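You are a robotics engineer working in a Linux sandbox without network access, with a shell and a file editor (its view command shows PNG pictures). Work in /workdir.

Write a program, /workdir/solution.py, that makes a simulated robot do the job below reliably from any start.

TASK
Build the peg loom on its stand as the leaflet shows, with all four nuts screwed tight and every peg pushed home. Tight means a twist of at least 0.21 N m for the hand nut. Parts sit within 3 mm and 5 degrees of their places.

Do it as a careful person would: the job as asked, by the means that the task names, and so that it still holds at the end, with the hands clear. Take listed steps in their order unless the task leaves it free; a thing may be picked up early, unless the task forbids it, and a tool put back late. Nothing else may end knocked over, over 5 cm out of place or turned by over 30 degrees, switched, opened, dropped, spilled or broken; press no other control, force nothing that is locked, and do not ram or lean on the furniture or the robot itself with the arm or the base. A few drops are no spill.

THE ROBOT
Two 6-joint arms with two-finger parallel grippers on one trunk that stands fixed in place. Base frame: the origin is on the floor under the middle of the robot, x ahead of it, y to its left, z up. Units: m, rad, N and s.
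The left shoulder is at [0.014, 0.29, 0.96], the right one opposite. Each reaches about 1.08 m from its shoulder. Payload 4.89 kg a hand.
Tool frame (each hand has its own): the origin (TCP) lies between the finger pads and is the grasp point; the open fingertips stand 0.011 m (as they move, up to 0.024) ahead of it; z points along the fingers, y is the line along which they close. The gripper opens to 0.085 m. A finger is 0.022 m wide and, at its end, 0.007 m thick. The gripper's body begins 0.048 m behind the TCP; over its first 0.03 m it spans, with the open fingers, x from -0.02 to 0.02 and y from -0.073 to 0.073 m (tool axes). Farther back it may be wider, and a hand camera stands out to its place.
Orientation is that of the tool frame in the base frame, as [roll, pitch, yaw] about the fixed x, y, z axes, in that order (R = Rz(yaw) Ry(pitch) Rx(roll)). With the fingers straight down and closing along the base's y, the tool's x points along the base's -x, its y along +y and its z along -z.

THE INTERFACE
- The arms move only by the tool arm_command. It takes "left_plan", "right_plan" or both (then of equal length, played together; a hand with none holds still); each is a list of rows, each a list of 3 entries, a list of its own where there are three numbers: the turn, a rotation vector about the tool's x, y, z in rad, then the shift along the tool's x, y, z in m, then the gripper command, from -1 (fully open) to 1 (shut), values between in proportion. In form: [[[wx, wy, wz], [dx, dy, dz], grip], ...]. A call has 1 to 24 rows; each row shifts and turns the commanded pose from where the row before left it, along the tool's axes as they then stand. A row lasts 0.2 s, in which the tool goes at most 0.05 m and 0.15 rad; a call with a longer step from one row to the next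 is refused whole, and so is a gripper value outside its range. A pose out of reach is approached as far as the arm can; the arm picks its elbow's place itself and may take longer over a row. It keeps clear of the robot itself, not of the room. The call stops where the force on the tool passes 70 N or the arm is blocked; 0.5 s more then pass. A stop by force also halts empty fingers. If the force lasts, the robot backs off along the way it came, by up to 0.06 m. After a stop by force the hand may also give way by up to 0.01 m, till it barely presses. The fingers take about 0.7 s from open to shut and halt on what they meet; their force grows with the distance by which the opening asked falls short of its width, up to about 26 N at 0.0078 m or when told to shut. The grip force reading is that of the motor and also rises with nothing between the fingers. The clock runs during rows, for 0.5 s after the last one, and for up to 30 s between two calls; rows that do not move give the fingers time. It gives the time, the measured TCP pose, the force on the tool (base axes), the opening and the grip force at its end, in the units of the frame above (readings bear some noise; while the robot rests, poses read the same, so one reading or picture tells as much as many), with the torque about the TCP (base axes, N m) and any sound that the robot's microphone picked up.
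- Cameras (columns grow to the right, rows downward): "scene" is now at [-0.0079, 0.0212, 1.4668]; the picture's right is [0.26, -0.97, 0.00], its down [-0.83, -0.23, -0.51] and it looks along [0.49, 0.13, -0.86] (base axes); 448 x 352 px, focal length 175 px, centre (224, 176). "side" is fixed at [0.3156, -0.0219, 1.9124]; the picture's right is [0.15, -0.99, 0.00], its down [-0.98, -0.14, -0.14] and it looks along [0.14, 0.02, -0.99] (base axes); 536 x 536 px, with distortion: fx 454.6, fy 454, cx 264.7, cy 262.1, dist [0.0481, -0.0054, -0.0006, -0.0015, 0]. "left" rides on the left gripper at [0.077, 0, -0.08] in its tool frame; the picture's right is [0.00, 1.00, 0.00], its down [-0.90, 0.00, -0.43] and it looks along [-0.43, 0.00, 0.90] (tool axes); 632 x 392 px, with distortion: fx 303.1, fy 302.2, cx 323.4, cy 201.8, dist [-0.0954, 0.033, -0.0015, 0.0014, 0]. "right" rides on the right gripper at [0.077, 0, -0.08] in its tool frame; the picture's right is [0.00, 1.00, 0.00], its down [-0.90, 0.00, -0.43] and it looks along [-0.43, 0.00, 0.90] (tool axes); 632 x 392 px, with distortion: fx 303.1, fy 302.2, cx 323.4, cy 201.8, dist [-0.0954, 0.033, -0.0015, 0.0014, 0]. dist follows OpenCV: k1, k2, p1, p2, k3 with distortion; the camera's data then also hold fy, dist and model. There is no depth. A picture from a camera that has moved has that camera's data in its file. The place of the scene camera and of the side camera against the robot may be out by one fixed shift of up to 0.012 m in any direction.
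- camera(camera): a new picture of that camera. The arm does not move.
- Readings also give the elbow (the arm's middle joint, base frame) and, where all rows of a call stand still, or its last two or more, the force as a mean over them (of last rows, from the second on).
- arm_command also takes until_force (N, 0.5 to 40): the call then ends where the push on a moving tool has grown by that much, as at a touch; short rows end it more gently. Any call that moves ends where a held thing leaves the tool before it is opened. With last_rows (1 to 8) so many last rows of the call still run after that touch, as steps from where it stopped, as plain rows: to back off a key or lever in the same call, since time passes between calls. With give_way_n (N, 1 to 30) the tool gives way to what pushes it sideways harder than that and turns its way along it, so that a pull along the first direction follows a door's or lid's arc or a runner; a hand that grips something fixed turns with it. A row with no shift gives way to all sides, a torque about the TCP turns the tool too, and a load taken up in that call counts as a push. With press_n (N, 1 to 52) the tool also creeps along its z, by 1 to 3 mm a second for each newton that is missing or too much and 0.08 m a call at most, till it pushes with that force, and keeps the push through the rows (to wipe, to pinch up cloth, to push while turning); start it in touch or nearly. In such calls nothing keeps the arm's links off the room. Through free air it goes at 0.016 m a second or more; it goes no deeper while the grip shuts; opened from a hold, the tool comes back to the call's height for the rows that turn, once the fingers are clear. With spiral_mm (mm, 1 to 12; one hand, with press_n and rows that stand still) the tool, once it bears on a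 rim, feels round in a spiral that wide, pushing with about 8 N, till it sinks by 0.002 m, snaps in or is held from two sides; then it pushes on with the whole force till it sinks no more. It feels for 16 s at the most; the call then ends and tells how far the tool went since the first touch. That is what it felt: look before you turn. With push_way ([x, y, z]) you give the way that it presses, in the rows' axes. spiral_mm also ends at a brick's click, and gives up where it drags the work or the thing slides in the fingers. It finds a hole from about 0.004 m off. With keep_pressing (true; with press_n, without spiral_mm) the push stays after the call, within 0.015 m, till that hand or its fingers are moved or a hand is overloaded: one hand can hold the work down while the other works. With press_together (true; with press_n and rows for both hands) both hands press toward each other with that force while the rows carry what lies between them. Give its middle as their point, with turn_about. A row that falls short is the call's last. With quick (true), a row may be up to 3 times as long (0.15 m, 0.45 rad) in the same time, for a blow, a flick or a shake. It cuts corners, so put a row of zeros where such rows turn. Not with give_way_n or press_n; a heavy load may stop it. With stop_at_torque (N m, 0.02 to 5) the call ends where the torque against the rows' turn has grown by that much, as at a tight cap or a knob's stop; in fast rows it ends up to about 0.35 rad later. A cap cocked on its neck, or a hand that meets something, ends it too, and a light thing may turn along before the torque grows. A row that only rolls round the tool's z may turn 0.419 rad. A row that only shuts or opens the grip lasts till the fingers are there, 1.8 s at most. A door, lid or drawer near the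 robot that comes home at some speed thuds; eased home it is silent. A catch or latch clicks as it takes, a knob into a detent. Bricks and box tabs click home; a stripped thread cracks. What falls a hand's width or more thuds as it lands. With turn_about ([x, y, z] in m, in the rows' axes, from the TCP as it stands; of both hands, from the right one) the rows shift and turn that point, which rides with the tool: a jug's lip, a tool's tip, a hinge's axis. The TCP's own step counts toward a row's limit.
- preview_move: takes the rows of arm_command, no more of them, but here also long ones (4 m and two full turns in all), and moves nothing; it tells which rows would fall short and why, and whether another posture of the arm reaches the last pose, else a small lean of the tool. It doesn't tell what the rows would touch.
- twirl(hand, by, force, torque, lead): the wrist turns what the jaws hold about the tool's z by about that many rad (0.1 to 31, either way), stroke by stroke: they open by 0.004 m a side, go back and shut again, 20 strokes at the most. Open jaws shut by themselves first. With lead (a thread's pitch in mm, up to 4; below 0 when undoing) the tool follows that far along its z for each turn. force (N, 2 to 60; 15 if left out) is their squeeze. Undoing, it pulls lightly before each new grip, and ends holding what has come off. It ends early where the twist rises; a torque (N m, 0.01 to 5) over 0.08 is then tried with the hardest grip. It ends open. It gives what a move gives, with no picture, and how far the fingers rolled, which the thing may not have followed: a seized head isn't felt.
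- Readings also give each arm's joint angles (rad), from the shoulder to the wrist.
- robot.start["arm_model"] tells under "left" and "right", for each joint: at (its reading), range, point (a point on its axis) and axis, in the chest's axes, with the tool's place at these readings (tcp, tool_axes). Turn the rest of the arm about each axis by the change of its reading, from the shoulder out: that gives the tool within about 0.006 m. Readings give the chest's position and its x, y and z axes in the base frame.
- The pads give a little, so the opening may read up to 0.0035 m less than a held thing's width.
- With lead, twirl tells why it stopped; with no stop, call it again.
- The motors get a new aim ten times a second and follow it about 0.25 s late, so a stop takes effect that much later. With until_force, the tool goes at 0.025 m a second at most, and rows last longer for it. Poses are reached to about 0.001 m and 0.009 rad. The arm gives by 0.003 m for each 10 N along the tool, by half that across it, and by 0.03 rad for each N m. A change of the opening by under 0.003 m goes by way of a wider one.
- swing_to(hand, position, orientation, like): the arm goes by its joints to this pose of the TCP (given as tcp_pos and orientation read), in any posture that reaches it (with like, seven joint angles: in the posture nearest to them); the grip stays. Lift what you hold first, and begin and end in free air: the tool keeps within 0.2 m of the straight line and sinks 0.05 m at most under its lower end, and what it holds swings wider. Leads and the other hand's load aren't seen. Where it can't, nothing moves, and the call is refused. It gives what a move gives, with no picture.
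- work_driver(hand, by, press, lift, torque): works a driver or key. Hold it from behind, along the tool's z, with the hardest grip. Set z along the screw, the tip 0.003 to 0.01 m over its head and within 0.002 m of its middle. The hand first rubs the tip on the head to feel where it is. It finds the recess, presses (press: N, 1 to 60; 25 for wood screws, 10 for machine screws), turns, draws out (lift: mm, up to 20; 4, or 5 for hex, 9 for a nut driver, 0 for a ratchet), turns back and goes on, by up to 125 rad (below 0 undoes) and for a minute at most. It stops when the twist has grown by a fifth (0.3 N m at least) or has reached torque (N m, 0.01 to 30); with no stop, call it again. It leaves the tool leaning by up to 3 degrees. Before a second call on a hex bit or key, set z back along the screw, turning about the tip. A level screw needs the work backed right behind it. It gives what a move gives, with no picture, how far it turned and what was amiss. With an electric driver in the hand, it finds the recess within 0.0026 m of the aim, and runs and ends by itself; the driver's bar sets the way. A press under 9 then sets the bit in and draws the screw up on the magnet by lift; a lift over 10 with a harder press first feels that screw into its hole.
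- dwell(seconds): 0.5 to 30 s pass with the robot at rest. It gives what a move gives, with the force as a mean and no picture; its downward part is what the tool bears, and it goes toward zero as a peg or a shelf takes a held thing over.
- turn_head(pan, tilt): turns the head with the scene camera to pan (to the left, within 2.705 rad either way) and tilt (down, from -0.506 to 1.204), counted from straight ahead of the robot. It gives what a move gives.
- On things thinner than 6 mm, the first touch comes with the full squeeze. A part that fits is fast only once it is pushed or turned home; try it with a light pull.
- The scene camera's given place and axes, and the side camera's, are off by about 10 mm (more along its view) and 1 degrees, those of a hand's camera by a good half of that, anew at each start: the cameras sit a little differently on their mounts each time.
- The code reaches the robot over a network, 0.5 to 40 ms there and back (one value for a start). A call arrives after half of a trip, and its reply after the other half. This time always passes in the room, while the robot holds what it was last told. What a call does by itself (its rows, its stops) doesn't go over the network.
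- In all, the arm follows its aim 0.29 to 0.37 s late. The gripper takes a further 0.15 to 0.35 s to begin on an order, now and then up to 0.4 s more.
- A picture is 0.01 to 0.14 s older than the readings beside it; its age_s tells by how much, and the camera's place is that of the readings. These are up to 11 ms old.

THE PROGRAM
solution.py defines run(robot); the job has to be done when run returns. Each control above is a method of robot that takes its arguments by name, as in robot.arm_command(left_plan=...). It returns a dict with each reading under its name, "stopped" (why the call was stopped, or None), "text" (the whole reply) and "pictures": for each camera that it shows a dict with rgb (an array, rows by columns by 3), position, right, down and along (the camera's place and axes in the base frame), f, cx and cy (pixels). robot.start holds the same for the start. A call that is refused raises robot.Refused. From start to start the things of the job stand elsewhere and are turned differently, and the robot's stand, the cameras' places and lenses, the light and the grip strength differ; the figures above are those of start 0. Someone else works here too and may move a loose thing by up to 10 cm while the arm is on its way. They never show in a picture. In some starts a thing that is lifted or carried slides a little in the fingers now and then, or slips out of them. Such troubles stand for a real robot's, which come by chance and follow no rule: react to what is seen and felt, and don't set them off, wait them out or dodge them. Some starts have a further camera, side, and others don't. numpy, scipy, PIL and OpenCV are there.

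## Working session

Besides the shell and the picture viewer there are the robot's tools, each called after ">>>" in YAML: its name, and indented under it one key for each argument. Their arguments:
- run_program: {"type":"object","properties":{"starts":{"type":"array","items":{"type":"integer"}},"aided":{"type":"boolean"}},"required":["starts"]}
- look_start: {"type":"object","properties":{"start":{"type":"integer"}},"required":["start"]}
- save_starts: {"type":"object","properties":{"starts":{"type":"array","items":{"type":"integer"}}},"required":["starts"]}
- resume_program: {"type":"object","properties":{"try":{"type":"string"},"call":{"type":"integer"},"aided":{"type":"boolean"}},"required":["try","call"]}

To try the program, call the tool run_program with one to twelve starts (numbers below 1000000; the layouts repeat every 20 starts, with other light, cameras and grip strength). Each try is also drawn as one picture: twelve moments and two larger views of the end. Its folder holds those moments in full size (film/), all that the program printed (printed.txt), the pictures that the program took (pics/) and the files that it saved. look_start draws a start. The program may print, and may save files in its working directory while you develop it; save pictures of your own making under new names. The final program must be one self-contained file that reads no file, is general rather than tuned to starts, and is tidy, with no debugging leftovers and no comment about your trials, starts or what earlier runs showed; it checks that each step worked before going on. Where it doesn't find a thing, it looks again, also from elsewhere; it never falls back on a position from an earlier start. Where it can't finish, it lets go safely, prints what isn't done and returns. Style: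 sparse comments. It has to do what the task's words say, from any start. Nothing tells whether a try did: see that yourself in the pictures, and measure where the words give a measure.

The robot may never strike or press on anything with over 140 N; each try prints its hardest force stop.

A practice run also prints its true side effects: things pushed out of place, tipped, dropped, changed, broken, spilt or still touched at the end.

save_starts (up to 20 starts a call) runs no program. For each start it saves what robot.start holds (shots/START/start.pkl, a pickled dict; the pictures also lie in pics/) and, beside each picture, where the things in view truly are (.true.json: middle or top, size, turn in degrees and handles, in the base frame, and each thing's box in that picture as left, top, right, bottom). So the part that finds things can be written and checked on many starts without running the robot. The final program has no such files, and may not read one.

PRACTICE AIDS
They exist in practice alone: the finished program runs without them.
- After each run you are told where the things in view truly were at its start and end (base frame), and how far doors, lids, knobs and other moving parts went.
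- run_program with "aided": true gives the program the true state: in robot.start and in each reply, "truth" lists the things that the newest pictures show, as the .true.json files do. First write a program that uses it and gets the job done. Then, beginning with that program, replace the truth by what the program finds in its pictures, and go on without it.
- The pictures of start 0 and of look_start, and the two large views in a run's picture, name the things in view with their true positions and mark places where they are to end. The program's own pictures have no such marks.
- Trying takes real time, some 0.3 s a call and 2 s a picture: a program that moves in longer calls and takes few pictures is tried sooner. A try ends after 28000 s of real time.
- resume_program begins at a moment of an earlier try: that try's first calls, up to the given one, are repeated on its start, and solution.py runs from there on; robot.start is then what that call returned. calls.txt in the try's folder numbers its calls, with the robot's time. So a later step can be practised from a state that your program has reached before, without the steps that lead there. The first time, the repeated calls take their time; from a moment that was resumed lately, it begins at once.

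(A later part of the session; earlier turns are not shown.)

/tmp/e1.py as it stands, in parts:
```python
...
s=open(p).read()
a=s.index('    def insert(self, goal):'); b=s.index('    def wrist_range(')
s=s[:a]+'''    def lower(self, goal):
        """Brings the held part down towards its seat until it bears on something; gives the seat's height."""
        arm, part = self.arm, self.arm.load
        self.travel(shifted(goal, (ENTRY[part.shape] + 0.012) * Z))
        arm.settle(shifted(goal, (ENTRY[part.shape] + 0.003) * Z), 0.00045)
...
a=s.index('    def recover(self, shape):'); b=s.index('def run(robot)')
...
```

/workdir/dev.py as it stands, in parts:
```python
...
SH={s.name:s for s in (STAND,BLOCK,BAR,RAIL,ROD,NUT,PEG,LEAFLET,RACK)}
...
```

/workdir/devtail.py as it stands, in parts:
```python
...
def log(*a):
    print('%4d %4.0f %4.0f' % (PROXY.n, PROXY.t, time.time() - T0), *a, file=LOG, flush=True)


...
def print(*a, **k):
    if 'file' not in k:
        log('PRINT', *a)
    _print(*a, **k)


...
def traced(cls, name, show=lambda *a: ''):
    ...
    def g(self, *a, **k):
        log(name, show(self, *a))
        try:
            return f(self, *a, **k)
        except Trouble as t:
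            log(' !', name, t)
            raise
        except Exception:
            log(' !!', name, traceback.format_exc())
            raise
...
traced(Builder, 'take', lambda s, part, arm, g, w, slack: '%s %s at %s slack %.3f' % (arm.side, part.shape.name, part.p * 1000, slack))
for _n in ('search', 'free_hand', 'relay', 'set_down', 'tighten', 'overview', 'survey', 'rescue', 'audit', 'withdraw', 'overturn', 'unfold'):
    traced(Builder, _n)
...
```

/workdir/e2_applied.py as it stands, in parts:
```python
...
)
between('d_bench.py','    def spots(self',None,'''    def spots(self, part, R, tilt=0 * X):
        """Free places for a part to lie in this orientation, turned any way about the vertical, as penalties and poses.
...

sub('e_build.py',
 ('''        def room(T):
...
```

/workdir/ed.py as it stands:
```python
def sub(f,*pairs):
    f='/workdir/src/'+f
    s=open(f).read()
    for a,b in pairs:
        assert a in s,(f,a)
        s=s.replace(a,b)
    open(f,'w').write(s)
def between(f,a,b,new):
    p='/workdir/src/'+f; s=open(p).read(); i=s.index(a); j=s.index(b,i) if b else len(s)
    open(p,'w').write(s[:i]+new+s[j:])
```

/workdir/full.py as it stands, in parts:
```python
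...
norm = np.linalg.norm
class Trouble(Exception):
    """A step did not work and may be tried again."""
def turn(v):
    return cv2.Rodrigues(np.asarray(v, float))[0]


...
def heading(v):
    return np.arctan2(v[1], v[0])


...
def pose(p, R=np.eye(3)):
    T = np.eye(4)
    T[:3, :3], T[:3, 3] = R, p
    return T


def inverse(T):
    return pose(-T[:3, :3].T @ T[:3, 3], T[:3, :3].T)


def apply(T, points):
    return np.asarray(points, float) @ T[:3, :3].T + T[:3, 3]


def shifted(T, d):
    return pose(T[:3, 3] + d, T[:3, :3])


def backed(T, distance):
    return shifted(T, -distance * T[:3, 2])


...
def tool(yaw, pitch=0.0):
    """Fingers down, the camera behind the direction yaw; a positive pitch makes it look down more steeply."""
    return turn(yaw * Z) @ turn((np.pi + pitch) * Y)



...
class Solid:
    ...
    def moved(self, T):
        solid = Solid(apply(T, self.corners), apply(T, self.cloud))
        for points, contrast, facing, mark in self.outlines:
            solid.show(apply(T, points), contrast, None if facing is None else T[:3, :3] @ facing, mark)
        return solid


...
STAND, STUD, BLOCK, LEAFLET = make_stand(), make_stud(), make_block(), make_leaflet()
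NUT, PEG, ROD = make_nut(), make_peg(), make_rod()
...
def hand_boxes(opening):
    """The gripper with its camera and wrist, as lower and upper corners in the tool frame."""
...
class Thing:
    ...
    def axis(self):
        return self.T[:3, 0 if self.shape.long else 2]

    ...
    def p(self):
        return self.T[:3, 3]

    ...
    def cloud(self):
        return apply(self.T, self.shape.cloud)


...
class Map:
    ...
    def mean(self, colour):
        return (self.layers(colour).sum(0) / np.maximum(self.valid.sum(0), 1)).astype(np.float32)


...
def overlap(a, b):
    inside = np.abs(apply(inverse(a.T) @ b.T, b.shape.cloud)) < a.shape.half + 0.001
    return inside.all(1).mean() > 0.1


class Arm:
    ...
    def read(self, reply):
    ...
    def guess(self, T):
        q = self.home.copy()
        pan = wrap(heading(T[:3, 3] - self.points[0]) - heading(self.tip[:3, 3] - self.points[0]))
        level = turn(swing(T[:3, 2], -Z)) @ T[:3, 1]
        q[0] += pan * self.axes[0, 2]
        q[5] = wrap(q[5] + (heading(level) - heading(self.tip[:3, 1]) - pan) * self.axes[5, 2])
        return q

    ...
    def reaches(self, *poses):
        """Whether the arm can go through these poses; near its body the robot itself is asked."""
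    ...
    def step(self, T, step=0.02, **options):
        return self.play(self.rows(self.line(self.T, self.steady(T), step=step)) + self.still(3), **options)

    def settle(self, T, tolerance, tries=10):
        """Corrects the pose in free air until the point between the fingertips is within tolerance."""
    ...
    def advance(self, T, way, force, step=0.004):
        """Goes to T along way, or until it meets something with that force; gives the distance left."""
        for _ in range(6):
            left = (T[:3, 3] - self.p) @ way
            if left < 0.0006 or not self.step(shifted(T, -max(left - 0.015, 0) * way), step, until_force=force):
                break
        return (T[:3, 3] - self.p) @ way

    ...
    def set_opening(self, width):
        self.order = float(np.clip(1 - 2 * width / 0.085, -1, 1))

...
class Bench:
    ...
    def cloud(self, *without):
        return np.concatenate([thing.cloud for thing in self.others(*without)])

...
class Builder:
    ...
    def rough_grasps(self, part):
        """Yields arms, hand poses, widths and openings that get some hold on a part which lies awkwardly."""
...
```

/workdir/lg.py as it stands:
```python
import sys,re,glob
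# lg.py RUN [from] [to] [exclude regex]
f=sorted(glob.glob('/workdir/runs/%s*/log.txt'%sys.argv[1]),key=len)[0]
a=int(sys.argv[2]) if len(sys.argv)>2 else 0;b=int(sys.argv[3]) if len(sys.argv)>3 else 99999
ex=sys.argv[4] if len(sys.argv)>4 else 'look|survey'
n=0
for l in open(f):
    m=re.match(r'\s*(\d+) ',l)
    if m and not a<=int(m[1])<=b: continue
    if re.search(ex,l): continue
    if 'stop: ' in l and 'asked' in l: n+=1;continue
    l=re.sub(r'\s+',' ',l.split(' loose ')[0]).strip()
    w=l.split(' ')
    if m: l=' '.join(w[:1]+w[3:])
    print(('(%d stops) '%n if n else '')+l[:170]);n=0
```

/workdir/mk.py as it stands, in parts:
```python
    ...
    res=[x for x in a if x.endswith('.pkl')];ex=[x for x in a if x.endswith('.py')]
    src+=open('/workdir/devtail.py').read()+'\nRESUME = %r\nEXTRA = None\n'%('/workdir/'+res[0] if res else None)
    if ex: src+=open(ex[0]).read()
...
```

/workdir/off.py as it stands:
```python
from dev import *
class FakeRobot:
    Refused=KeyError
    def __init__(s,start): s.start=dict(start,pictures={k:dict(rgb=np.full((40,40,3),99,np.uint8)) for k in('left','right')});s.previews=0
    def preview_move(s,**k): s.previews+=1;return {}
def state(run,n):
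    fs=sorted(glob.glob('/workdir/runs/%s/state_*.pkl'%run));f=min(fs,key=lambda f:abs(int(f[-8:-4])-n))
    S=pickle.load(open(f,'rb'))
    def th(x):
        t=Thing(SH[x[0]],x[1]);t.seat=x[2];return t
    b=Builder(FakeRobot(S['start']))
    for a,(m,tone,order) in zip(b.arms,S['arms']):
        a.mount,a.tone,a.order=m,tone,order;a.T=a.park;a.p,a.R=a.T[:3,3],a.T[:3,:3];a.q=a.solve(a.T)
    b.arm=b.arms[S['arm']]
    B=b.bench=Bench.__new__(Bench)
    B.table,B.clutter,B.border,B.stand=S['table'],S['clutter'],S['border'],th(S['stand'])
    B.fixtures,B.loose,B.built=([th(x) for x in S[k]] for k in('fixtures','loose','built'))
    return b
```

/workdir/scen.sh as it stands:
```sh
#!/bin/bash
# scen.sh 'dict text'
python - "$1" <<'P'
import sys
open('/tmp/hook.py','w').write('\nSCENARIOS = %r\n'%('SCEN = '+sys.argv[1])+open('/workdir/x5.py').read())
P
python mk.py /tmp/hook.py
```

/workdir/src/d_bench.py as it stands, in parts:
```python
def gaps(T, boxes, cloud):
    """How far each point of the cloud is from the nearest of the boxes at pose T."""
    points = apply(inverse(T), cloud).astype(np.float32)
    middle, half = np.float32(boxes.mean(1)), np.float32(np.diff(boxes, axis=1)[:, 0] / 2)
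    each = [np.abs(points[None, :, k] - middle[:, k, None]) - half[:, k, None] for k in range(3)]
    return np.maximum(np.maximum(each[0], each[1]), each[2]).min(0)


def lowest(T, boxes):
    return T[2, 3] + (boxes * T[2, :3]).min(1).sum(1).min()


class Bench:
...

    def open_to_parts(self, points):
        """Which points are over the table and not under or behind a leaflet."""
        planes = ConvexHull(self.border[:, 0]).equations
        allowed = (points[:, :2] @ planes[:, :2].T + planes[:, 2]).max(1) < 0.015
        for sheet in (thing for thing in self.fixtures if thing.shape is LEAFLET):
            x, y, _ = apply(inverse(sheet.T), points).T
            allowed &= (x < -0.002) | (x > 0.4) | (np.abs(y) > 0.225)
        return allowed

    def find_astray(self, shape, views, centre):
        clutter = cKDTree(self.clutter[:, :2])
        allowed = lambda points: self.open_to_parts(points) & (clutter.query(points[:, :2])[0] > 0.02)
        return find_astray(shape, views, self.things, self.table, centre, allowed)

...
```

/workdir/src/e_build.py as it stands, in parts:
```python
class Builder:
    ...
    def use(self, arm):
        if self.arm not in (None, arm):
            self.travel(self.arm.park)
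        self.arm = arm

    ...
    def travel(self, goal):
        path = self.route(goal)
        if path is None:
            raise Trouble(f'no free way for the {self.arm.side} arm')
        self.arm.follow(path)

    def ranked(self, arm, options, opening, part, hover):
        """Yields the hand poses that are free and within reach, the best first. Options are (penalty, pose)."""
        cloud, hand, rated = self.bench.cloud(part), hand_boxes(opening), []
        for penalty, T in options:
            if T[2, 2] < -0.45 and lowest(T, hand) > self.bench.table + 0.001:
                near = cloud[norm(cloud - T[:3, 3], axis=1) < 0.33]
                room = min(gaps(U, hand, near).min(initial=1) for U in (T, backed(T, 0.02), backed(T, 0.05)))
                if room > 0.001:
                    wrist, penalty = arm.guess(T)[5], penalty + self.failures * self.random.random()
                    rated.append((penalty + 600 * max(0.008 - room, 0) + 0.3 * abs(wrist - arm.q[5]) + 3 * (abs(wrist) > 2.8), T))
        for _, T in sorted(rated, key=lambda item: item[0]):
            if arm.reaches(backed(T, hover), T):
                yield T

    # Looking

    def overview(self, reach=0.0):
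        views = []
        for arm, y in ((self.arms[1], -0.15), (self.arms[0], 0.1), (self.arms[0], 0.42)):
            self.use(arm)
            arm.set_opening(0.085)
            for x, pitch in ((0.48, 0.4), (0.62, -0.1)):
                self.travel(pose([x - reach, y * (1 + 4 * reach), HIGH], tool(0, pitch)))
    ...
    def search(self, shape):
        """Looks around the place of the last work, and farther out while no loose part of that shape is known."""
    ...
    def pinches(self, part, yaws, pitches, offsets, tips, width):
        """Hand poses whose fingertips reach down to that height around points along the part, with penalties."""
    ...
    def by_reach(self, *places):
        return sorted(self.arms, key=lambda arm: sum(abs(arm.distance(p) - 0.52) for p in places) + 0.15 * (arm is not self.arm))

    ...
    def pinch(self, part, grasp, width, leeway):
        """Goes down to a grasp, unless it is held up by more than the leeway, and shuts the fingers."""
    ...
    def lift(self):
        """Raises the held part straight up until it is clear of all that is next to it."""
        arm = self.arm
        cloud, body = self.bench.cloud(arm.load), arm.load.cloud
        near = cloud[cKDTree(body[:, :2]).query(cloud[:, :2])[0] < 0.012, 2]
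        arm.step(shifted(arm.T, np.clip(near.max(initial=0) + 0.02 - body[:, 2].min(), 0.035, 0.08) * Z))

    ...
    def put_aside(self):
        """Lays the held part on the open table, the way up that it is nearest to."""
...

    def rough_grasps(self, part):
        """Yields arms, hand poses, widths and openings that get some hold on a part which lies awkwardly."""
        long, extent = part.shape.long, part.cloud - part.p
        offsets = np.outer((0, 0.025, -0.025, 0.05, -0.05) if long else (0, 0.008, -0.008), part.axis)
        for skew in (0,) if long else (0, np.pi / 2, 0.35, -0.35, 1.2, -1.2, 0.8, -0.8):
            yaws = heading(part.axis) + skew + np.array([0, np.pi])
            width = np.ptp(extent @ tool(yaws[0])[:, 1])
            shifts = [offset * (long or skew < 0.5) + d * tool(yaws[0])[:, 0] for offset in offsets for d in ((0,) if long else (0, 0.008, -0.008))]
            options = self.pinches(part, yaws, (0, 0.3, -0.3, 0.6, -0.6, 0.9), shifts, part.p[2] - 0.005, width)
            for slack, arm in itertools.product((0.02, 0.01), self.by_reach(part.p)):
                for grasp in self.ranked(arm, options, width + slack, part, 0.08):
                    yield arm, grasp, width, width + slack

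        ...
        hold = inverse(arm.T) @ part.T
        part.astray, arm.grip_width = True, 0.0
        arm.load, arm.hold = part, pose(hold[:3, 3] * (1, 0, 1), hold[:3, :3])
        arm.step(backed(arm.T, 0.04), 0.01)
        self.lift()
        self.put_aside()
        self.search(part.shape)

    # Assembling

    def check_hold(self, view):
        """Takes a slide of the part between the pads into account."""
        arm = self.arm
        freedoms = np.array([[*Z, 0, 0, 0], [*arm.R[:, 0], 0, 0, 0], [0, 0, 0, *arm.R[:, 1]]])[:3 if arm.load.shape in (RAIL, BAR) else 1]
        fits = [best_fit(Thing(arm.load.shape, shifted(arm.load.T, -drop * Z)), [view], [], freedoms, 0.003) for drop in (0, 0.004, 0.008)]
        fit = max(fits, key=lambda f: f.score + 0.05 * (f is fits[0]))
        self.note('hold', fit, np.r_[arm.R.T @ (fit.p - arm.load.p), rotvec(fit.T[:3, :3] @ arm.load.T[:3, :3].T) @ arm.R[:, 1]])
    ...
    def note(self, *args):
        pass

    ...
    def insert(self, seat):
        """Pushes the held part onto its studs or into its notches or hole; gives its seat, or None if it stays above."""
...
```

```bash
cd /workdir && cat > t26.py <<'E'
from off import *
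# can a small part lying in or by the frame be reached?
rng=np.random.default_rng(int(sys.argv[1]))
for run,n,shape in [(r,n,SH[s]) for r,n,s in (a.split(':') for a in sys.argv[2:])]:
    b=state(run,int(n));B=b.bench;cloud=B.cloud();tree=cKDTree(cloud);bad=[];k=0;t=time.time()
    while k<16:
        rest=shape.rests[rng.integers(len(shape.rests))] if shape is NUT else shape.rests[1]
        x,y=rng.uniform(-0.125,0.125),rng.uniform(-0.14,0.14)
        z=0.0165 if abs(x)<0.025 and abs(y)<0.085 else 0
        part=Thing(shape,B.stand.T@pose([x,y,z+0.0003],turn(rng.uniform(-3,3)*Z))@rest)
        local=apply(inverse(B.stand.T),part.cloud)
        if any(((local>s.corners.min(0))&(local<s.corners.max(0))).all(1).any() for s in STAND.solids+[s.moved(u.seat) for u in B.built for s in u.shape.solids]): continue
        if any(overlap(u,part) for u in B.loose+B.fixtures): continue
        k+=1;B.loose.append(part)
        g=next(b.rough_grasps(part),None)
        if g is None: bad.append((round(1000*x),round(1000*y),round(heading((inverse(B.stand.T)@part.T)[:3,2]),1) if abs(part.axis[2])<0.5 else 'flat'))
        B.loose.remove(part)
    print(run,shape.name,len(B.built),'%.0fs'%(time.time()-t),len(bad),'of',k,bad,flush=True)
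E
(python t26.py 0 034_start21:316:nut 034_start42:300:nut 034_start55:295:nut > /tmp/o1 & python t26.py 1 033_start46:760:peg 033_start47:900:peg 033_start49:700:peg > /tmp/o2; wait); cat /tmp/o1 /tmp/o2
```

```text
Still running in the background as job /tmp/bash_jobs.1000/4a5bbd44ee93 (pid 8739).
```

```bash
cat /tmp/bash_jobs.1000/4a5bbd44ee93/stdout /tmp/bash_jobs.1000/4a5bbd44ee93/stderr
```

```text
034_start21 nut 5 84s 1 of 16 [(59, 59, 'flat')]
034_start42 nut 5 88s 1 of 16 [(43, 60, np.float64(2.7))]
034_start55 nut 5 83s 1 of 16 [(-68, 55, 'flat')]
033_start46 peg 13 170s 6 of 16 [(-55, -4, np.float64(2.9)), (-71, 39, np.float64(1.8)), (-40, 12, np.float64(-1.8)), (-46, -52, np.float64(0.5)), (-78, -30, np.float64(-1.6)), (-48, -29, np.float64(2.6))]
033_start47 peg 19 198s 4 of 16 [(68, 8, np.float64(0.7)), (54, -63, np.float64(-2.2)), (-71, -24, np.float64(-0.2)), (43, 54, np.float64(-2.0))]
033_start49 peg 18 283s 10 of 16 [(-57, 21, np.float64(1.8)), (-58, -61, np.float64(1.9)), (-76, -72, np.float64(-0.0)), (-74, -41, np.float64(0.3)), (-76, -6, np.float64(-0.7)), (78, -9, np.float64(-1.4)), (37, -62, np.float64(1.3)), (-71, -50, np.float64(0.3)), (45, -17, np.float64(-0.5)), (52, -54, np.float64(0.1))]
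```

```bash
cd /workdir && cat > /tmp/e6.py <<'E'
import sys; sys.path.insert(0,'/workdir')
from ed import sub,between
sub('d_bench.py',("def open_to_parts(self, points):","def open_to_parts(self, points, margin=0.015):"),(".max(1) < 0.015",".max(1) < margin"),("self.open_to_parts(points) &","self.open_to_parts(points, -0.01) &"))
between('e_build.py','    def ranked(self','    # Looking','''    def ranked(self, arm, options, opening, part, hover):
        """Yields the hand poses that are free and within reach, the best first. Options are (penalty, pose)."""
        cloud, hand, rated = self.bench.cloud(part), hand_boxes(opening), []
        tree = cKDTree(cloud)
        for penalty, T in options:
            close = cloud[tree.query(T[:3, 3], 200)[1]]
            if T[2, 2] < -0.45 and lowest(T, hand) > self.bench.table + 0.001 and gaps(T, hand, close).min() > 0.001:
                near = cloud[norm(cloud - T[:3, 3], axis=1) < 0.33]
                room = min(gaps(U, hand, near).min(initial=1) for U in (T, backed(T, 0.02), backed(T, 0.05)))
                if room > 0.001:
                    wrist, penalty = arm.guess(T)[5], penalty + self.failures * self.random.random()
                    rated.append((penalty + 600 * max(0.008 - room, 0) + 0.3 * abs(wrist - arm.q[5]) + 3 * (abs(wrist) > 2.8), T))
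        for _, T in sorted(rated, key=lambda item: item[0]):
            if arm.reaches(backed(T, hover), T):
                yield T

''')
between('e_build.py','    def rough_grasps(','    # Assembling','''    def rough_options(self, part, yaw, tips, width):
        """Pinches at many slants and a little off the part's middle."""
        along = part.axis if part.shape.long else turn(yaw * Z) @ X
        offsets = np.outer(np.arange(-3, 4) * (0.02 if part.shape.long else 0.0035), along)
        return self.pinches(part, (yaw, yaw + np.pi), np.arange(-6, 8) * 0.13, offsets, tips, width)

    def rough_grasps(self, part):
        """Yields arms, hand poses, widths and openings that get some hold on a part which lies awkwardly."""
        own, frame = heading(part.axis), heading(self.bench.stand.T[:3, 0])
        yaws = [own, own + np.pi / 2, frame, frame + np.pi / 2, own + 0.35, own - 0.35, own + 0.8, own - 0.8]
        for yaw in yaws[:1 if part.shape.long else None]:
            width = np.ptp(part.cloud @ tool(yaw)[:, 1])
            options = self.rough_options(part, yaw, part.p[2] - 0.004, width)
            for slack, arm in itertools.product((0.018, 0.008), self.by_reach(part.p)):
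                for grasp in self.ranked(arm, options, width + slack, part, 0.08):
                    yield arm, grasp, width, width + slack

    def nudges(self, part):
        """Yields arms, poses of the shut hand on top of a part, and shifts that drag it into the open."""
        frame, cloud = self.bench.stand.T[:3, :3], self.bench.cloud(part)
        tree = cKDTree(cloud[cloud[:, 2] > part.cloud[:, 2].min() + 0.003, :2])
        room = lambda shift: tree.query(part.cloud[:, :2] + shift[:2])[0].clip(0, 0.02).mean() + 0.001 * self.failures * self.random.random()
        for shift in sorted((frame @ turn(a * Z) @ (0.03 * X) for a in np.arange(8) * np.pi / 4), key=room)[:2:-1]:
            for arm, axis in itertools.product(self.by_reach(part.p), frame.T[:2]):
                options = self.rough_options(part, heading(axis), part.cloud[:, 2].max(), 0.0)
                for T in itertools.islice(self.ranked(arm, options, 0.0, part, 0.08), 30):
                    if next(self.ranked(arm, [(0, shifted(T, shift))], 0.0, part, 0.08), None) is not None:
                        yield arm, T, shift

    def nudge(self, part):
        """Drags a part that the fingers can not get around a little way with their tips."""
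        arm, T, shift = next(self.nudges(part), (None,) * 3)
        if arm is None:
            raise Trouble(f'the fingers can not get at the {part.shape.name}')
        self.use(arm)
        arm.set_opening(0)
        self.travel(backed(T, 0.08))
        arm.settle(backed(T, 0.012), 0.001)
        arm.advance(shifted(T, -0.005 * Z), T[:3, 2], 1.5, 0.002)
        arm.step(shifted(arm.T, shift), 0.003, until_force=5)
        arm.step(backed(arm.T, 0.08), 0.01)

    def extract(self, part, arm, grasp, width, opening):
        """Gets hold of a part that lies awkwardly and takes it to the open table."""
        self.use(arm)
        arm.set_opening(opening)
        self.travel(backed(grasp, 0.08))
        self.pinch(part, grasp, width, 0.008)
        self.note('rough width', None, [arm.width, width])
        if not part.shape.half.min() < arm.width < width + 0.008:
            raise Trouble(f'the fingers missed the {part.shape.name}')
        hold = inverse(arm.T) @ part.T
        arm.load, arm.hold, arm.grip_width = part, pose(hold[:3, 3] * (1, 0, 1), hold[:3, :3]), 0.0
        if not arm.step(backed(arm.T, 0.04 if part.shape.long else 0.08), 0.01, until_force=10):
            arm.load = None
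            raise Trouble(f'the {part.shape.name} is stuck')
        self.lift()
        self.put_aside()

    def rescue(self, part):
        """Brings a part that lies awkwardly into the open and looks how it came to rest."""
        way = next(self.rough_grasps(part), None)
        self.place, part.astray = part.p, True
        if way:
            self.extract(part, *way)
        else:
            self.nudge(part)
        self.search(part.shape)

''')
s=open('/workdir/t26.py').read()
s=s.replace("if g is None: bad.append((","if g is None: bad.append((bool(next(b.nudges(part),None)),").replace("round(heading((inverse(B.stand.T)@part.T)[:3,2]),1)","round(float(heading((inverse(B.stand.T)@part.T)[:3,2])),1)")
open('/workdir/t26.py','w').write(s)
E
python /tmp/e6.py; (timeout 560 python t26.py 1 033_start49:700:peg 034_start21:316:nut > /tmp/o1 & timeout 560 python t26.py 1 033_start46:760:peg 033_start47:900:peg > /tmp/o2; wait); cat /tmp/o1 /tmp/o2
```

```text
033_start49 peg 18 24s 2 of 16 [(True, -46, -52, 0.5), (False, -78, -30, -1.6)]
034_start21 nut 5 23s 3 of 16 [(True, -54, 70, -1.9), (True, 54, -63, 'flat'), (True, 43, 54, 2.7)]
033_start46 peg 13 22s 2 of 16 [(True, -46, -52, 0.5), (False, -78, -30, -1.6)]
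033_start47 peg 19 27s 2 of 16 [(True, 54, -63, -2.2), (True, 43, 54, -2.0)]
```

```bash
cd /workdir && python - <<'E'
import sys; sys.path.insert(0,'/workdir')
from ed import sub
sub('e_build.py',("        else:\n            self.nudge(part)\n","        else:\n            self.failures += 1\n            self.nudge(part)\n"))
s=open('devtail.py').read().replace("'unfold'):","'unfold', 'nudge', 'extract'):");open('devtail.py','w').write(s)
s=open('devtail.py').read().replace("log(' !', name, t)","log(' !', name, t)");open('devtail.py','w').write(s)
s=open('lg.py').read().replace("l.split(' loose ')[0]","(l.split(' loose ')[0] if ' built ' in l else l)");open('lg.py','w').write(s)
E
./scen.sh '{3: dict(steps=R_+B_, flip=[RAIL, BAR]), 21: dict(steps=R_+B_+N_[:1], drops={NUT:[0.6,0.8,0.95,0.7,0.5]}), 22: dict(steps=R_+B_+D_, drops={ROD:[0.4,0.95,None,0.7]}), 46: dict(steps=R_+B_+D_+P_[:2], drops={PEG:[0.5,0.7,0.85,None,0.6,0.75]}), 49: dict(steps=R_+B_+D_+P_[8:], drops={PEG:[0.55,0.7,0.9,None,0.65,0.8]}), 15: dict(steps=R_+B_+N_[3:], drops={NUT:[0.45,0.65,0.85,0.75,0.55]}), 33: dict(steps=R_+B_, drops={RAIL:[0.3,None,0.7], BAR:[0.5,0.7,None,0.6]}), 24: dict(steps=R_+B_+D_+P_[3:5], drops={PEG:[0.4,0.6,0.8,None,0.7,0.9]})}'; python lint.py | grep -v "unused local"
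```

```text
1953 lines
undefined SCEN top
undefined PROXY log
undefined PROXY _install
undefined BUILDER look
undefined PROXY look
undefined PROXY run
undefined BUILDER run
unused globals ['ACROSS', 'run', '_look', 'R_', 'B_', 'N_', 'D_', 'P_']
never set set()
never read {'__getattr__', '__init__', 'truth'}
```

>>> run_program:
  starts: [3,21,22,46,49,15,33,24]
  aided: true

```text
start 3: the program ran to its end; ended at 982 s after 498 calls; force stops 0; side effects: none; picture: runs/036_start3/film.png
truly, at the start (base frame, m): loom stand middle [0.477, 0.118, 0.773], turned -81.0 degrees; notched rail middle [0.39, 0.282, 0.749], turned 0.0 degrees; peg bar middle [0.408, 0.344, 0.749], turned 1.0 degrees; lease rod middle [0.22, 0.127, 0.758], turned -96.0 degrees; warp peg middle [0.537, -0.149, 0.76], turned 32.0 degrees; warp peg middle [0.581, -0.264, 0.76], turned -72.0 degrees; warp peg middle [0.381, -0.095, 0.76], turned -25.0 degrees; warp peg middle [0.341, -0.261, 0.76], turned -102.0 degrees; warp peg middle [0.387, -0.146, 0.76], turned 122.0 degrees; notched rail middle [0.368, 0.395, 0.749], turned 3.0 degrees; peg bar middle [0.402, 0.493, 0.749], turned 22.0 degrees; lease rod middle [0.264, 0.123, 0.758], turned -96.0 degrees; warp peg middle [0.58, -0.075, 0.76], turned 61.0 degrees; warp peg middle [0.24, -0.047, 0.76], turned 155.0 degrees; warp peg middle [0.344, -0.23, 0.76], turned 91.0 degrees; warp peg middle [0.358, -0.191, 0.76], turned 70.0 degrees
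truly, at the end (base frame, m): loom stand middle [0.477, 0.118, 0.773], turned -81.0 degrees; notched rail middle [0.462, 0.216, 0.769], turned 9.0 degrees; peg bar middle [0.729, 0.518, 0.749], turned -59.0 degrees; lease rod middle [0.22, 0.127, 0.758], turned -96.0 degrees; warp peg middle [0.537, -0.149, 0.76], turned 32.0 degrees; warp peg middle [0.581, -0.264, 0.76], turned -72.0 degrees; warp peg middle [0.381, -0.095, 0.76], turned -25.0 degrees; warp peg middle [0.341, -0.261, 0.76], turned -102.0 degrees; warp peg middle [0.387, -0.146, 0.76], turned 122.0 degrees; notched rail middle [0.493, 0.018, 0.769], turned 9.0 degrees; peg bar middle [0.559, 0.131, 0.787], turned -81.0 degrees; lease rod middle [0.264, 0.123, 0.758], turned -96.0 degrees; warp peg middle [0.58, -0.075, 0.76], turned 61.0 degrees; warp peg middle [0.24, -0.047, 0.76], turned 155.0 degrees; warp peg middle [0.344, -0.23, 0.76], turned 91.0 degrees; warp peg middle [0.358, -0.191, 0.76], turned 70.0 degrees
trying again: stopped in row 3 (left hand): the arm was blocked (forearm on something outside); the commanded pose is now the measured one
trying again: the bar has slipped out
trying again: no free way for the left arm
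trying again: no free way for the left arm
trying again: no free way for the left arm
trying again: no free way for the left arm
trying again: no free way for the left arm
trying again: no free way for the left arm
trying again: no free way for the left arm
trying again: no free way for the left arm
trying again: no free way for the left arm
trying again: no free way for the left arm
trying again: no free way for the left arm
stopped: gave up on a bar
not done: 1 x bar not in place, 4 x nut not tight

start 21: the program ran to its end; ended at 1963 s after 710 calls; force stops 1, the hardest at 84 N; side effects: none; picture: runs/036_start21/film.png
truly, at the start (base frame, m): loom stand middle [0.522, 0.174, 0.773], turned -92.0 degrees; notched rail middle [0.465, 0.337, 0.749], turned 1.0 degrees; peg bar middle [0.668, 0.423, 0.749], turned -166.0 degrees; lease rod middle [0.323, 0.178, 0.758], turned -86.0 degrees; warp peg middle [0.488, -0.17, 0.76], turned -115.0 degrees; warp peg middle [0.5, 0.028, 0.76], turned 51.0 degrees; warp peg middle [0.354, -0.064, 0.76], turned 116.0 degrees; warp peg middle [0.673, -0.156, 0.76], turned 173.0 degrees; warp peg middle [0.637, -0.035, 0.76], turned -173.0 degrees; notched rail middle [0.512, 0.557, 0.749], turned 180.0 degrees; peg bar middle [0.607, 0.499, 0.749], turned -1.0 degrees; lease rod middle [0.367, 0.181, 0.758], turned -86.0 degrees; warp peg middle [0.67, 0.01, 0.76], turned 157.0 degrees; warp peg middle [0.371, -0.104, 0.76], turned -116.0 degrees; warp peg middle [0.628, -0.099, 0.76], turned -111.0 degrees; warp peg middle [0.733, -0.22, 0.76], turned 146.0 degrees
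truly, at the end (base frame, m): loom stand middle [0.491, 0.52, 0.781], turned 9.0 degrees; notched rail middle [0.391, 0.503, 0.776], turned 99.0 degrees; peg bar middle [0.477, 0.599, 0.801], turned -171.0 degrees; lease rod middle [0.323, 0.178, 0.758], turned -86.0 degrees; warp peg middle [0.488, -0.17, 0.76], turned -115.0 degrees; warp peg middle [0.5, 0.028, 0.76], turned 51.0 degrees; warp peg middle [0.354, -0.064, 0.76], turned 116.0 degrees; warp peg middle [0.673, -0.156, 0.76], turned 173.0 degrees; warp peg middle [0.637, -0.035, 0.76], turned -173.0 degrees; notched rail middle [0.589, 0.536, 0.778], turned -81.0 degrees; peg bar middle [0.527, 0.451, 0.768], turned -33.0 degrees; lease rod middle [0.367, 0.181, 0.758], turned -86.0 degrees; warp peg middle [0.67, 0.01, 0.76], turned 157.0 degrees; warp peg middle [0.371, -0.104, 0.76], turned -116.0 degrees; warp peg middle [0.628, -0.099, 0.76], turned -111.0 degrees; warp peg middle [0.733, -0.22, 0.76], turned 146.0 degrees
trying again: the stand is not where it was
trying again: stopped in row 3 (left hand): the force on the tool passed its limit at 84 N (the readings are from after the stop); the commanded pose is now the measured one
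CRASH f, *a, **k)
  File "solution.py", line 1110, in survey
    views.append(arm.look())
                 ~~~~~~~~^^
  File "solution.py", line 1844, in look
    reply = self.robot.camera(camera=self.side)
  File "solution.py", line 1752, in call
    raise SystemExit('time limit')
SystemExit: time limit

start 22: the program ran to its end; ended at 1140 s after 1573 calls; force stops 0; side effects: none; picture: runs/036_start22/film.png
truly, at the start (base frame, m): loom stand middle [0.479, 0.205, 0.773], turned -178.0 degrees; notched rail middle [0.431, 0.357, 0.749], turned -176.0 degrees; peg bar middle [0.402, 0.408, 0.749], turned 0.0 degrees; lease rod middle [0.244, 0.15, 0.758], turned -107.0 degrees; warp peg middle [0.595, -0.186, 0.76], turned 149.0 degrees; warp peg middle [0.339, -0.136, 0.76], turned -21.0 degrees; warp peg middle [0.293, -0.137, 0.76], turned 166.0 degrees; warp peg middle [0.365, -0.079, 0.76], turned 9.0 degrees; warp peg middle [0.549, -0.027, 0.76], turned -148.0 degrees; notched rail middle [0.337, 0.472, 0.749], turned 0.0 degrees; peg bar middle [0.4, 0.536, 0.749], turned -9.0 degrees; lease rod middle [0.286, 0.138, 0.758], turned -107.0 degrees; warp peg middle [0.319, -0.085, 0.76], turned -137.0 degrees; warp peg middle [0.354, -0.225, 0.76], turned -111.0 degrees; warp peg middle [0.383, -0.143, 0.76], turned 135.0 degrees; warp peg middle [0.241, -0.085, 0.76], turned -58.0 degrees
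truly, at the end (base frame, m): loom stand middle [0.479, 0.205, 0.773], turned -178.0 degrees; notched rail middle [0.379, 0.202, 0.769], turned 93.0 degrees; peg bar middle [0.476, 0.288, 0.787], turned 2.0 degrees; lease rod middle [0.444, 0.267, 0.778], turned 3.0 degrees; warp peg middle [0.595, -0.186, 0.76], turned 149.0 degrees; warp peg middle [0.339, -0.136, 0.76], turned -21.0 degrees; warp peg middle [0.293, -0.137, 0.76], turned 166.0 degrees; warp peg middle [0.365, -0.079, 0.76], turned 9.0 degrees; warp peg middle [0.549, -0.027, 0.76], turned -148.0 degrees; notched rail middle [0.58, 0.21, 0.769], turned -88.0 degrees; peg bar middle [0.483, 0.124, 0.787], turned 2.0 degrees; lease rod middle [0.478, 0.232, 0.775], turned 2.0 degrees; warp peg middle [0.319, -0.085, 0.76], turned -137.0 degrees; warp peg middle [0.354, -0.225, 0.76], turned -111.0 degrees; warp peg middle [0.383, -0.143, 0.76], turned 135.0 degrees; warp peg middle [0.241, -0.085, 0.76], turned -58.0 degrees
trying again: the rod has slipped out
trying again: the rod has slipped out
trying again: the rod has slipped out
trying again: stopped in row 6 (left hand): the arm was blocked (arm near the robot's body); the commanded pose is now the measured one
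trying again: the fingers met something beside the rod
trying again: stopped in row 11 (left hand): the arm was blocked (arm near the robot's body); the commanded pose is now the measured one
trying again: the fingers missed the rod
trying again: the left arm fell short
trying again: the left arm fell short
stopped: gave up on a rod
not done: 1 x rod not in place, 4 x nut not tight

start 46: the program ran to its end; ended at 1412 s after 627 calls; force stops 0; side effects: none; picture: runs/036_start46/film.png
truly, at the start (base frame, m): loom stand middle [0.574, 0.174, 0.773], turned -90.0 degrees; notched rail middle [0.582, 0.338, 0.749], turned -6.0 degrees; peg bar middle [0.538, 0.395, 0.749], turned -2.0 degrees; lease rod middle [0.334, 0.161, 0.758], turned -82.0 degrees; warp peg middle [0.314, -0.013, 0.76], turned 138.0 degrees; warp peg middle [0.655, -0.061, 0.76], turned -150.0 degrees; warp peg middle [0.407, -0.072, 0.76], turned 44.0 degrees; warp peg middle [0.668, 0.017, 0.76], turned 119.0 degrees; warp peg middle [0.381, -0.03, 0.76], turned 18.0 degrees; notched rail middle [0.559, 0.484, 0.749], turned -9.0 degrees; peg bar middle [0.494, 0.562, 0.749], turned -5.0 degrees; lease rod middle [0.377, 0.167, 0.758], turned -82.0 degrees; warp peg middle [0.495, -0.186, 0.746], turned 92.0 degrees; warp peg middle [0.63, -0.172, 0.76], turned -86.0 degrees; warp peg middle [0.632, 0.015, 0.76], turned -117.0 degrees; warp peg middle [0.43, -0.127, 0.76], turned 135.0 degrees
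truly, at the end (base frame, m): loom stand middle [0.483, 0.232, 0.773], turned -50.0 degrees; notched rail middle [0.418, 0.308, 0.769], turned 40.0 degrees; peg bar middle [0.57, 0.404, 0.779], turned 25.0 degrees; lease rod middle [0.464, 0.214, 0.775], turned -49.0 degrees; warp peg middle [0.314, -0.013, 0.76], turned 138.0 degrees; warp peg middle [0.693, 0.031, 0.747], turned 87.0 degrees; warp peg middle [0.567, 0.261, 0.76], turned -158.0 degrees; warp peg middle [0.697, 0.092, 0.747], turned 159.0 degrees; warp peg middle [0.623, 0.404, 0.747], turned -150.0 degrees; notched rail middle [0.548, 0.155, 0.769], turned 40.0 degrees; peg bar middle [0.421, 0.178, 0.787], turned -50.0 degrees; lease rod middle [0.503, 0.249, 0.775], turned -49.0 degrees; warp peg middle [0.495, -0.186, 0.746], turned 92.0 degrees; warp peg middle [0.654, 0.016, 0.747], turned 1.0 degrees; warp peg middle [0.578, 0.173, 0.784], turned 41.0 degrees; warp peg middle [0.43, -0.127, 0.76], turned 135.0 degrees
trying again: the peg has slipped out
trying again: the peg has slipped out
trying again: the peg has slipped out
trying again: the peg has slipped out
trying again: the peg has slipped out
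trying again: the fingers met something beside the peg
trying again: the fingers missed the peg
trying again: the fingers can not get at the peg
trying again: the fingers missed the peg
trying again: the peg is not in its place
trying again: the fingers met something beside the peg
trying again: the fingers missed the peg
stopped: gave up on a peg
not done: 1 x peg not in place, 4 x nut not tight

start 49: the program ran to its end; ended at 773 s after 447 calls; force stops 0; side effects: none; picture: runs/036_start49/film.png
truly, at the start (base frame, m): loom stand middle [0.478, 0.209, 0.773], turned -92.0 degrees; notched rail middle [0.388, 0.39, 0.749], turned -174.0 degrees; peg bar middle [0.433, 0.448, 0.749], turned -1.0 degrees; lease rod middle [0.29, 0.21, 0.758], turned -90.0 degrees; warp peg middle [0.613, 0.064, 0.76], turned -170.0 degrees; warp peg middle [0.422, -0.142, 0.76], turned 171.0 degrees; warp peg middle [0.278, -0.006, 0.76], turned -40.0 degrees; warp peg middle [0.28, 0.062, 0.76], turned 97.0 degrees; warp peg middle [0.347, 0.042, 0.76], turned 126.0 degrees; notched rail middle [0.44, 0.5, 0.749], turned 0.0 degrees; peg bar middle [0.376, 0.574, 0.749], turned 167.0 degrees; lease rod middle [0.334, 0.21, 0.758], turned -90.0 degrees; warp peg middle [0.338, -0.104, 0.76], turned -47.0 degrees; warp peg middle [0.626, -0.004, 0.76], turned -39.0 degrees; warp peg middle [0.284, -0.081, 0.76], turned 160.0 degrees; warp peg middle [0.44, -0.039, 0.76], turned -111.0 degrees
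truly, at the end (base frame, m): loom stand middle [0.478, 0.209, 0.773], turned -92.0 degrees; notched rail middle [0.481, 0.31, 0.769], turned 178.0 degrees; peg bar middle [0.56, 0.207, 0.787], turned -92.0 degrees; lease rod middle [0.453, 0.21, 0.775], turned -92.0 degrees; warp peg middle [0.613, 0.064, 0.76], turned -170.0 degrees; warp peg middle [0.422, -0.142, 0.76], turned 171.0 degrees; warp peg middle [0.278, -0.006, 0.76], turned -40.0 degrees; warp peg middle [0.396, 0.24, 0.747], turned 179.0 degrees; warp peg middle [0.295, 0.232, 0.748], turned -64.0 degrees; notched rail middle [0.475, 0.11, 0.769], turned -2.0 degrees; peg bar middle [0.397, 0.211, 0.787], turned 88.0 degrees; lease rod middle [0.504, 0.21, 0.775], turned -92.0 degrees; warp peg middle [0.338, -0.104, 0.76], turned -47.0 degrees; warp peg middle [0.626, -0.004, 0.76], turned -39.0 degrees; warp peg middle [0.284, -0.081, 0.76], turned 160.0 degrees; warp peg middle [0.44, -0.039, 0.76], turned -111.0 degrees
trying again: the peg has slipped out
trying again: the peg has slipped out
trying again: the peg has slipped out
trying again: the fingers missed the peg
trying again: the fingers can not get at the peg
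trying again: the fingers can not get at the peg
trying again: the fingers can not get at the peg
trying again: the fingers can not get at the peg
stopped: gave up on a peg
not done: 2 x peg not in place, 4 x nut not tight

start 15: the program ran to its end; ended at 934 s after 424 calls; force stops 0; side effects: none; picture: runs/036_start15/film.png
truly, at the start (base frame, m): loom stand middle [0.737, 0.058, 0.773], turned -141.0 degrees; notched rail middle [0.791, 0.245, 0.749], turned -44.0 degrees; peg bar middle [0.88, 0.237, 0.749], turned -47.0 degrees; lease rod middle [0.562, 0.17, 0.758], turned -133.0 degrees; warp peg middle [0.381, -0.124, 0.76], turned -69.0 degrees; warp peg middle [0.463, -0.221, 0.76], turned -47.0 degrees; warp peg middle [0.626, -0.284, 0.76], turned 59.0 degrees; warp peg middle [0.497, -0.043, 0.76], turned -135.0 degrees; warp peg middle [0.372, 0.013, 0.76], turned 133.0 degrees; notched rail middle [0.882, 0.318, 0.749], turned -46.0 degrees; peg bar middle [1.017, 0.324, 0.749], turned 151.0 degrees; lease rod middle [0.595, 0.14, 0.758], turned -133.0 degrees; warp peg middle [0.546, 0.007, 0.76], turned 2.0 degrees; warp peg middle [0.635, -0.177, 0.76], turned -49.0 degrees; warp peg middle [0.468, 0.0, 0.76], turned -8.0 degrees; warp peg middle [0.445, 0.139, 0.76], turned 104.0 degrees
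truly, at the end (base frame, m): loom stand middle [0.735, 0.058, 0.773], turned -141.0 degrees; notched rail middle [0.813, 0.121, 0.769], turned -51.0 degrees; peg bar middle [0.786, -0.006, 0.787], turned -141.0 degrees; lease rod middle [0.562, 0.17, 0.758], turned -133.0 degrees; warp peg middle [0.381, -0.124, 0.76], turned -69.0 degrees; warp peg middle [0.463, -0.221, 0.76], turned -47.0 degrees; warp peg middle [0.626, -0.284, 0.76], turned 59.0 degrees; warp peg middle [0.497, -0.043, 0.76], turned -135.0 degrees; warp peg middle [0.372, 0.013, 0.76], turned 133.0 degrees; notched rail middle [0.657, -0.004, 0.769], turned -51.0 degrees; peg bar middle [0.683, 0.122, 0.787], turned -141.0 degrees; lease rod middle [0.594, 0.139, 0.758], turned -134.0 degrees; warp peg middle [0.539, -0.016, 0.747], turned -22.0 degrees; warp peg middle [0.635, -0.177, 0.76], turned -49.0 degrees; warp peg middle [0.468, 0.0, 0.76], turned -8.0 degrees; warp peg middle [0.445, 0.139, 0.76], turned 104.0 degrees
trying again: the nut has slipped out
trying again: the nut has slipped out
trying again: the nut has slipped out
trying again: the nut is not where it was
trying again: the nut has slipped out
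trying again: the nut is not where it was
trying again: the nut has slipped out
not done: 3 x nut not tight

start 33: the program ran to its end; ended at 548 s after 273 calls; force stops 0; side effects: none; picture: runs/036_start33/film.png
truly, at the start (base frame, m): loom stand middle [0.43, 0.19, 0.773], turned -90.0 degrees; notched rail middle [0.311, 0.367, 0.749], turned 178.0 degrees; peg bar middle [0.345, 0.436, 0.749], turned -4.0 degrees; lease rod middle [0.223, 0.208, 0.758], turned -89.0 degrees; warp peg middle [0.55, -0.047, 0.76], turned -126.0 degrees; warp peg middle [0.222, 0.025, 0.76], turned -94.0 degrees; warp peg middle [0.289, -0.177, 0.76], turned -81.0 degrees; warp peg middle [0.396, -0.11, 0.76], turned -74.0 degrees; warp peg middle [0.254, 0.049, 0.76], turned 157.0 degrees; notched rail middle [0.418, 0.503, 0.749], turned -2.0 degrees; peg bar middle [0.344, 0.577, 0.749], turned -11.0 degrees; lease rod middle [0.267, 0.209, 0.758], turned -89.0 degrees; warp peg middle [0.344, -0.119, 0.76], turned -103.0 degrees; warp peg middle [0.552, 0.043, 0.76], turned -137.0 degrees; warp peg middle [0.251, -0.075, 0.76], turned -35.0 degrees; warp peg middle [0.382, -0.02, 0.76], turned -129.0 degrees
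truly, at the end (base frame, m): loom stand middle [0.43, 0.19, 0.773], turned -90.0 degrees; notched rail middle [0.53, 0.464, 0.749], turned -95.0 degrees; peg bar middle [0.345, 0.436, 0.749], turned -4.0 degrees; lease rod middle [0.223, 0.208, 0.758], turned -89.0 degrees; warp peg middle [0.55, -0.047, 0.76], turned -126.0 degrees; warp peg middle [0.222, 0.025, 0.76], turned -94.0 degrees; warp peg middle [0.289, -0.177, 0.76], turned -81.0 degrees; warp peg middle [0.396, -0.11, 0.76], turned -74.0 degrees; warp peg middle [0.254, 0.049, 0.76], turned 157.0 degrees; notched rail middle [0.43, 0.29, 0.769], turned 0.0 degrees; peg bar middle [0.344, 0.577, 0.749], turned -11.0 degrees; lease rod middle [0.267, 0.21, 0.758], turned -88.0 degrees; warp peg middle [0.344, -0.119, 0.76], turned -103.0 degrees; warp peg middle [0.552, 0.043, 0.76], turned -137.0 degrees; warp peg middle [0.251, -0.075, 0.76], turned -35.0 degrees; warp peg middle [0.382, -0.02, 0.76], turned -129.0 degrees
trying again: the rail has slipped out
trying again: no free way for the left arm
trying again: no free way for the left arm
trying again: no free way for the left arm
trying again: no free way for the left arm
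trying again: no free way for the left arm
trying again: no free way for the left arm
trying again: no free way for the left arm
trying again: no free way for the left arm
trying again: no free way for the left arm
trying again: no free way for the left arm
trying again: no free way for the left arm
stopped: gave up on a rail
not done: 1 x rail not in place, 2 x bar not in place, 4 x nut not tight

start 24: the program ran to its end; ended at 758 s after 317 calls; force stops 0; side effects: none; picture: runs/036_start24/film.png
truly, at the start (base frame, m): loom stand middle [0.525, 0.139, 0.773], turned -4.0 degrees; notched rail middle [0.44, 0.282, 0.749], turned 0.0 degrees; peg bar middle [0.479, 0.33, 0.749], turned -3.0 degrees; lease rod middle [0.318, 0.132, 0.758], turned -92.0 degrees; warp peg middle [0.258, -0.261, 0.76], turned 132.0 degrees; warp peg middle [0.424, -0.14, 0.76], turned 72.0 degrees; warp peg middle [0.61, -0.076, 0.76], turned 19.0 degrees; warp peg middle [0.459, -0.022, 0.76], turned -72.0 degrees; warp peg middle [0.431, -0.259, 0.76], turned 118.0 degrees; notched rail middle [0.509, 0.514, 0.749], turned 6.0 degrees; peg bar middle [0.437, 0.414, 0.749], turned 11.0 degrees; lease rod middle [0.362, 0.131, 0.758], turned -92.0 degrees; warp peg middle [0.508, -0.01, 0.76], turned 177.0 degrees; warp peg middle [0.393, -0.027, 0.76], turned -89.0 degrees; warp peg middle [0.336, -0.112, 0.76], turned -130.0 degrees; warp peg middle [0.602, -0.014, 0.76], turned 108.0 degrees
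truly, at the end (base frame, m): loom stand middle [0.525, 0.139, 0.773], turned -5.0 degrees; notched rail middle [0.426, 0.147, 0.769], turned -95.0 degrees; peg bar middle [0.531, 0.22, 0.787], turned -5.0 degrees; lease rod middle [0.522, 0.113, 0.775], turned -4.0 degrees; warp peg middle [0.258, -0.261, 0.76], turned 132.0 degrees; warp peg middle [0.424, -0.14, 0.76], turned 72.0 degrees; warp peg middle [0.61, -0.076, 0.76], turned 19.0 degrees; warp peg middle [0.459, -0.022, 0.76], turned -72.0 degrees; warp peg middle [0.431, -0.259, 0.76], turned 118.0 degrees; notched rail middle [0.625, 0.131, 0.769], turned -95.0 degrees; peg bar middle [0.518, 0.057, 0.787], turned -5.0 degrees; lease rod middle [0.528, 0.165, 0.775], turned -5.0 degrees; warp peg middle [0.46, 0.107, 0.746], turned -83.0 degrees; warp peg middle [0.393, -0.027, 0.76], turned -89.0 degrees; warp peg middle [0.336, -0.112, 0.76], turned -130.0 degrees; warp peg middle [0.602, -0.014, 0.76], turned 108.0 degrees
trying again: the peg has slipped out
trying again: the fingers can not get at the peg
stopped: gave up on a peg
not done: 2 x peg not in place, 4 x nut not tight
```

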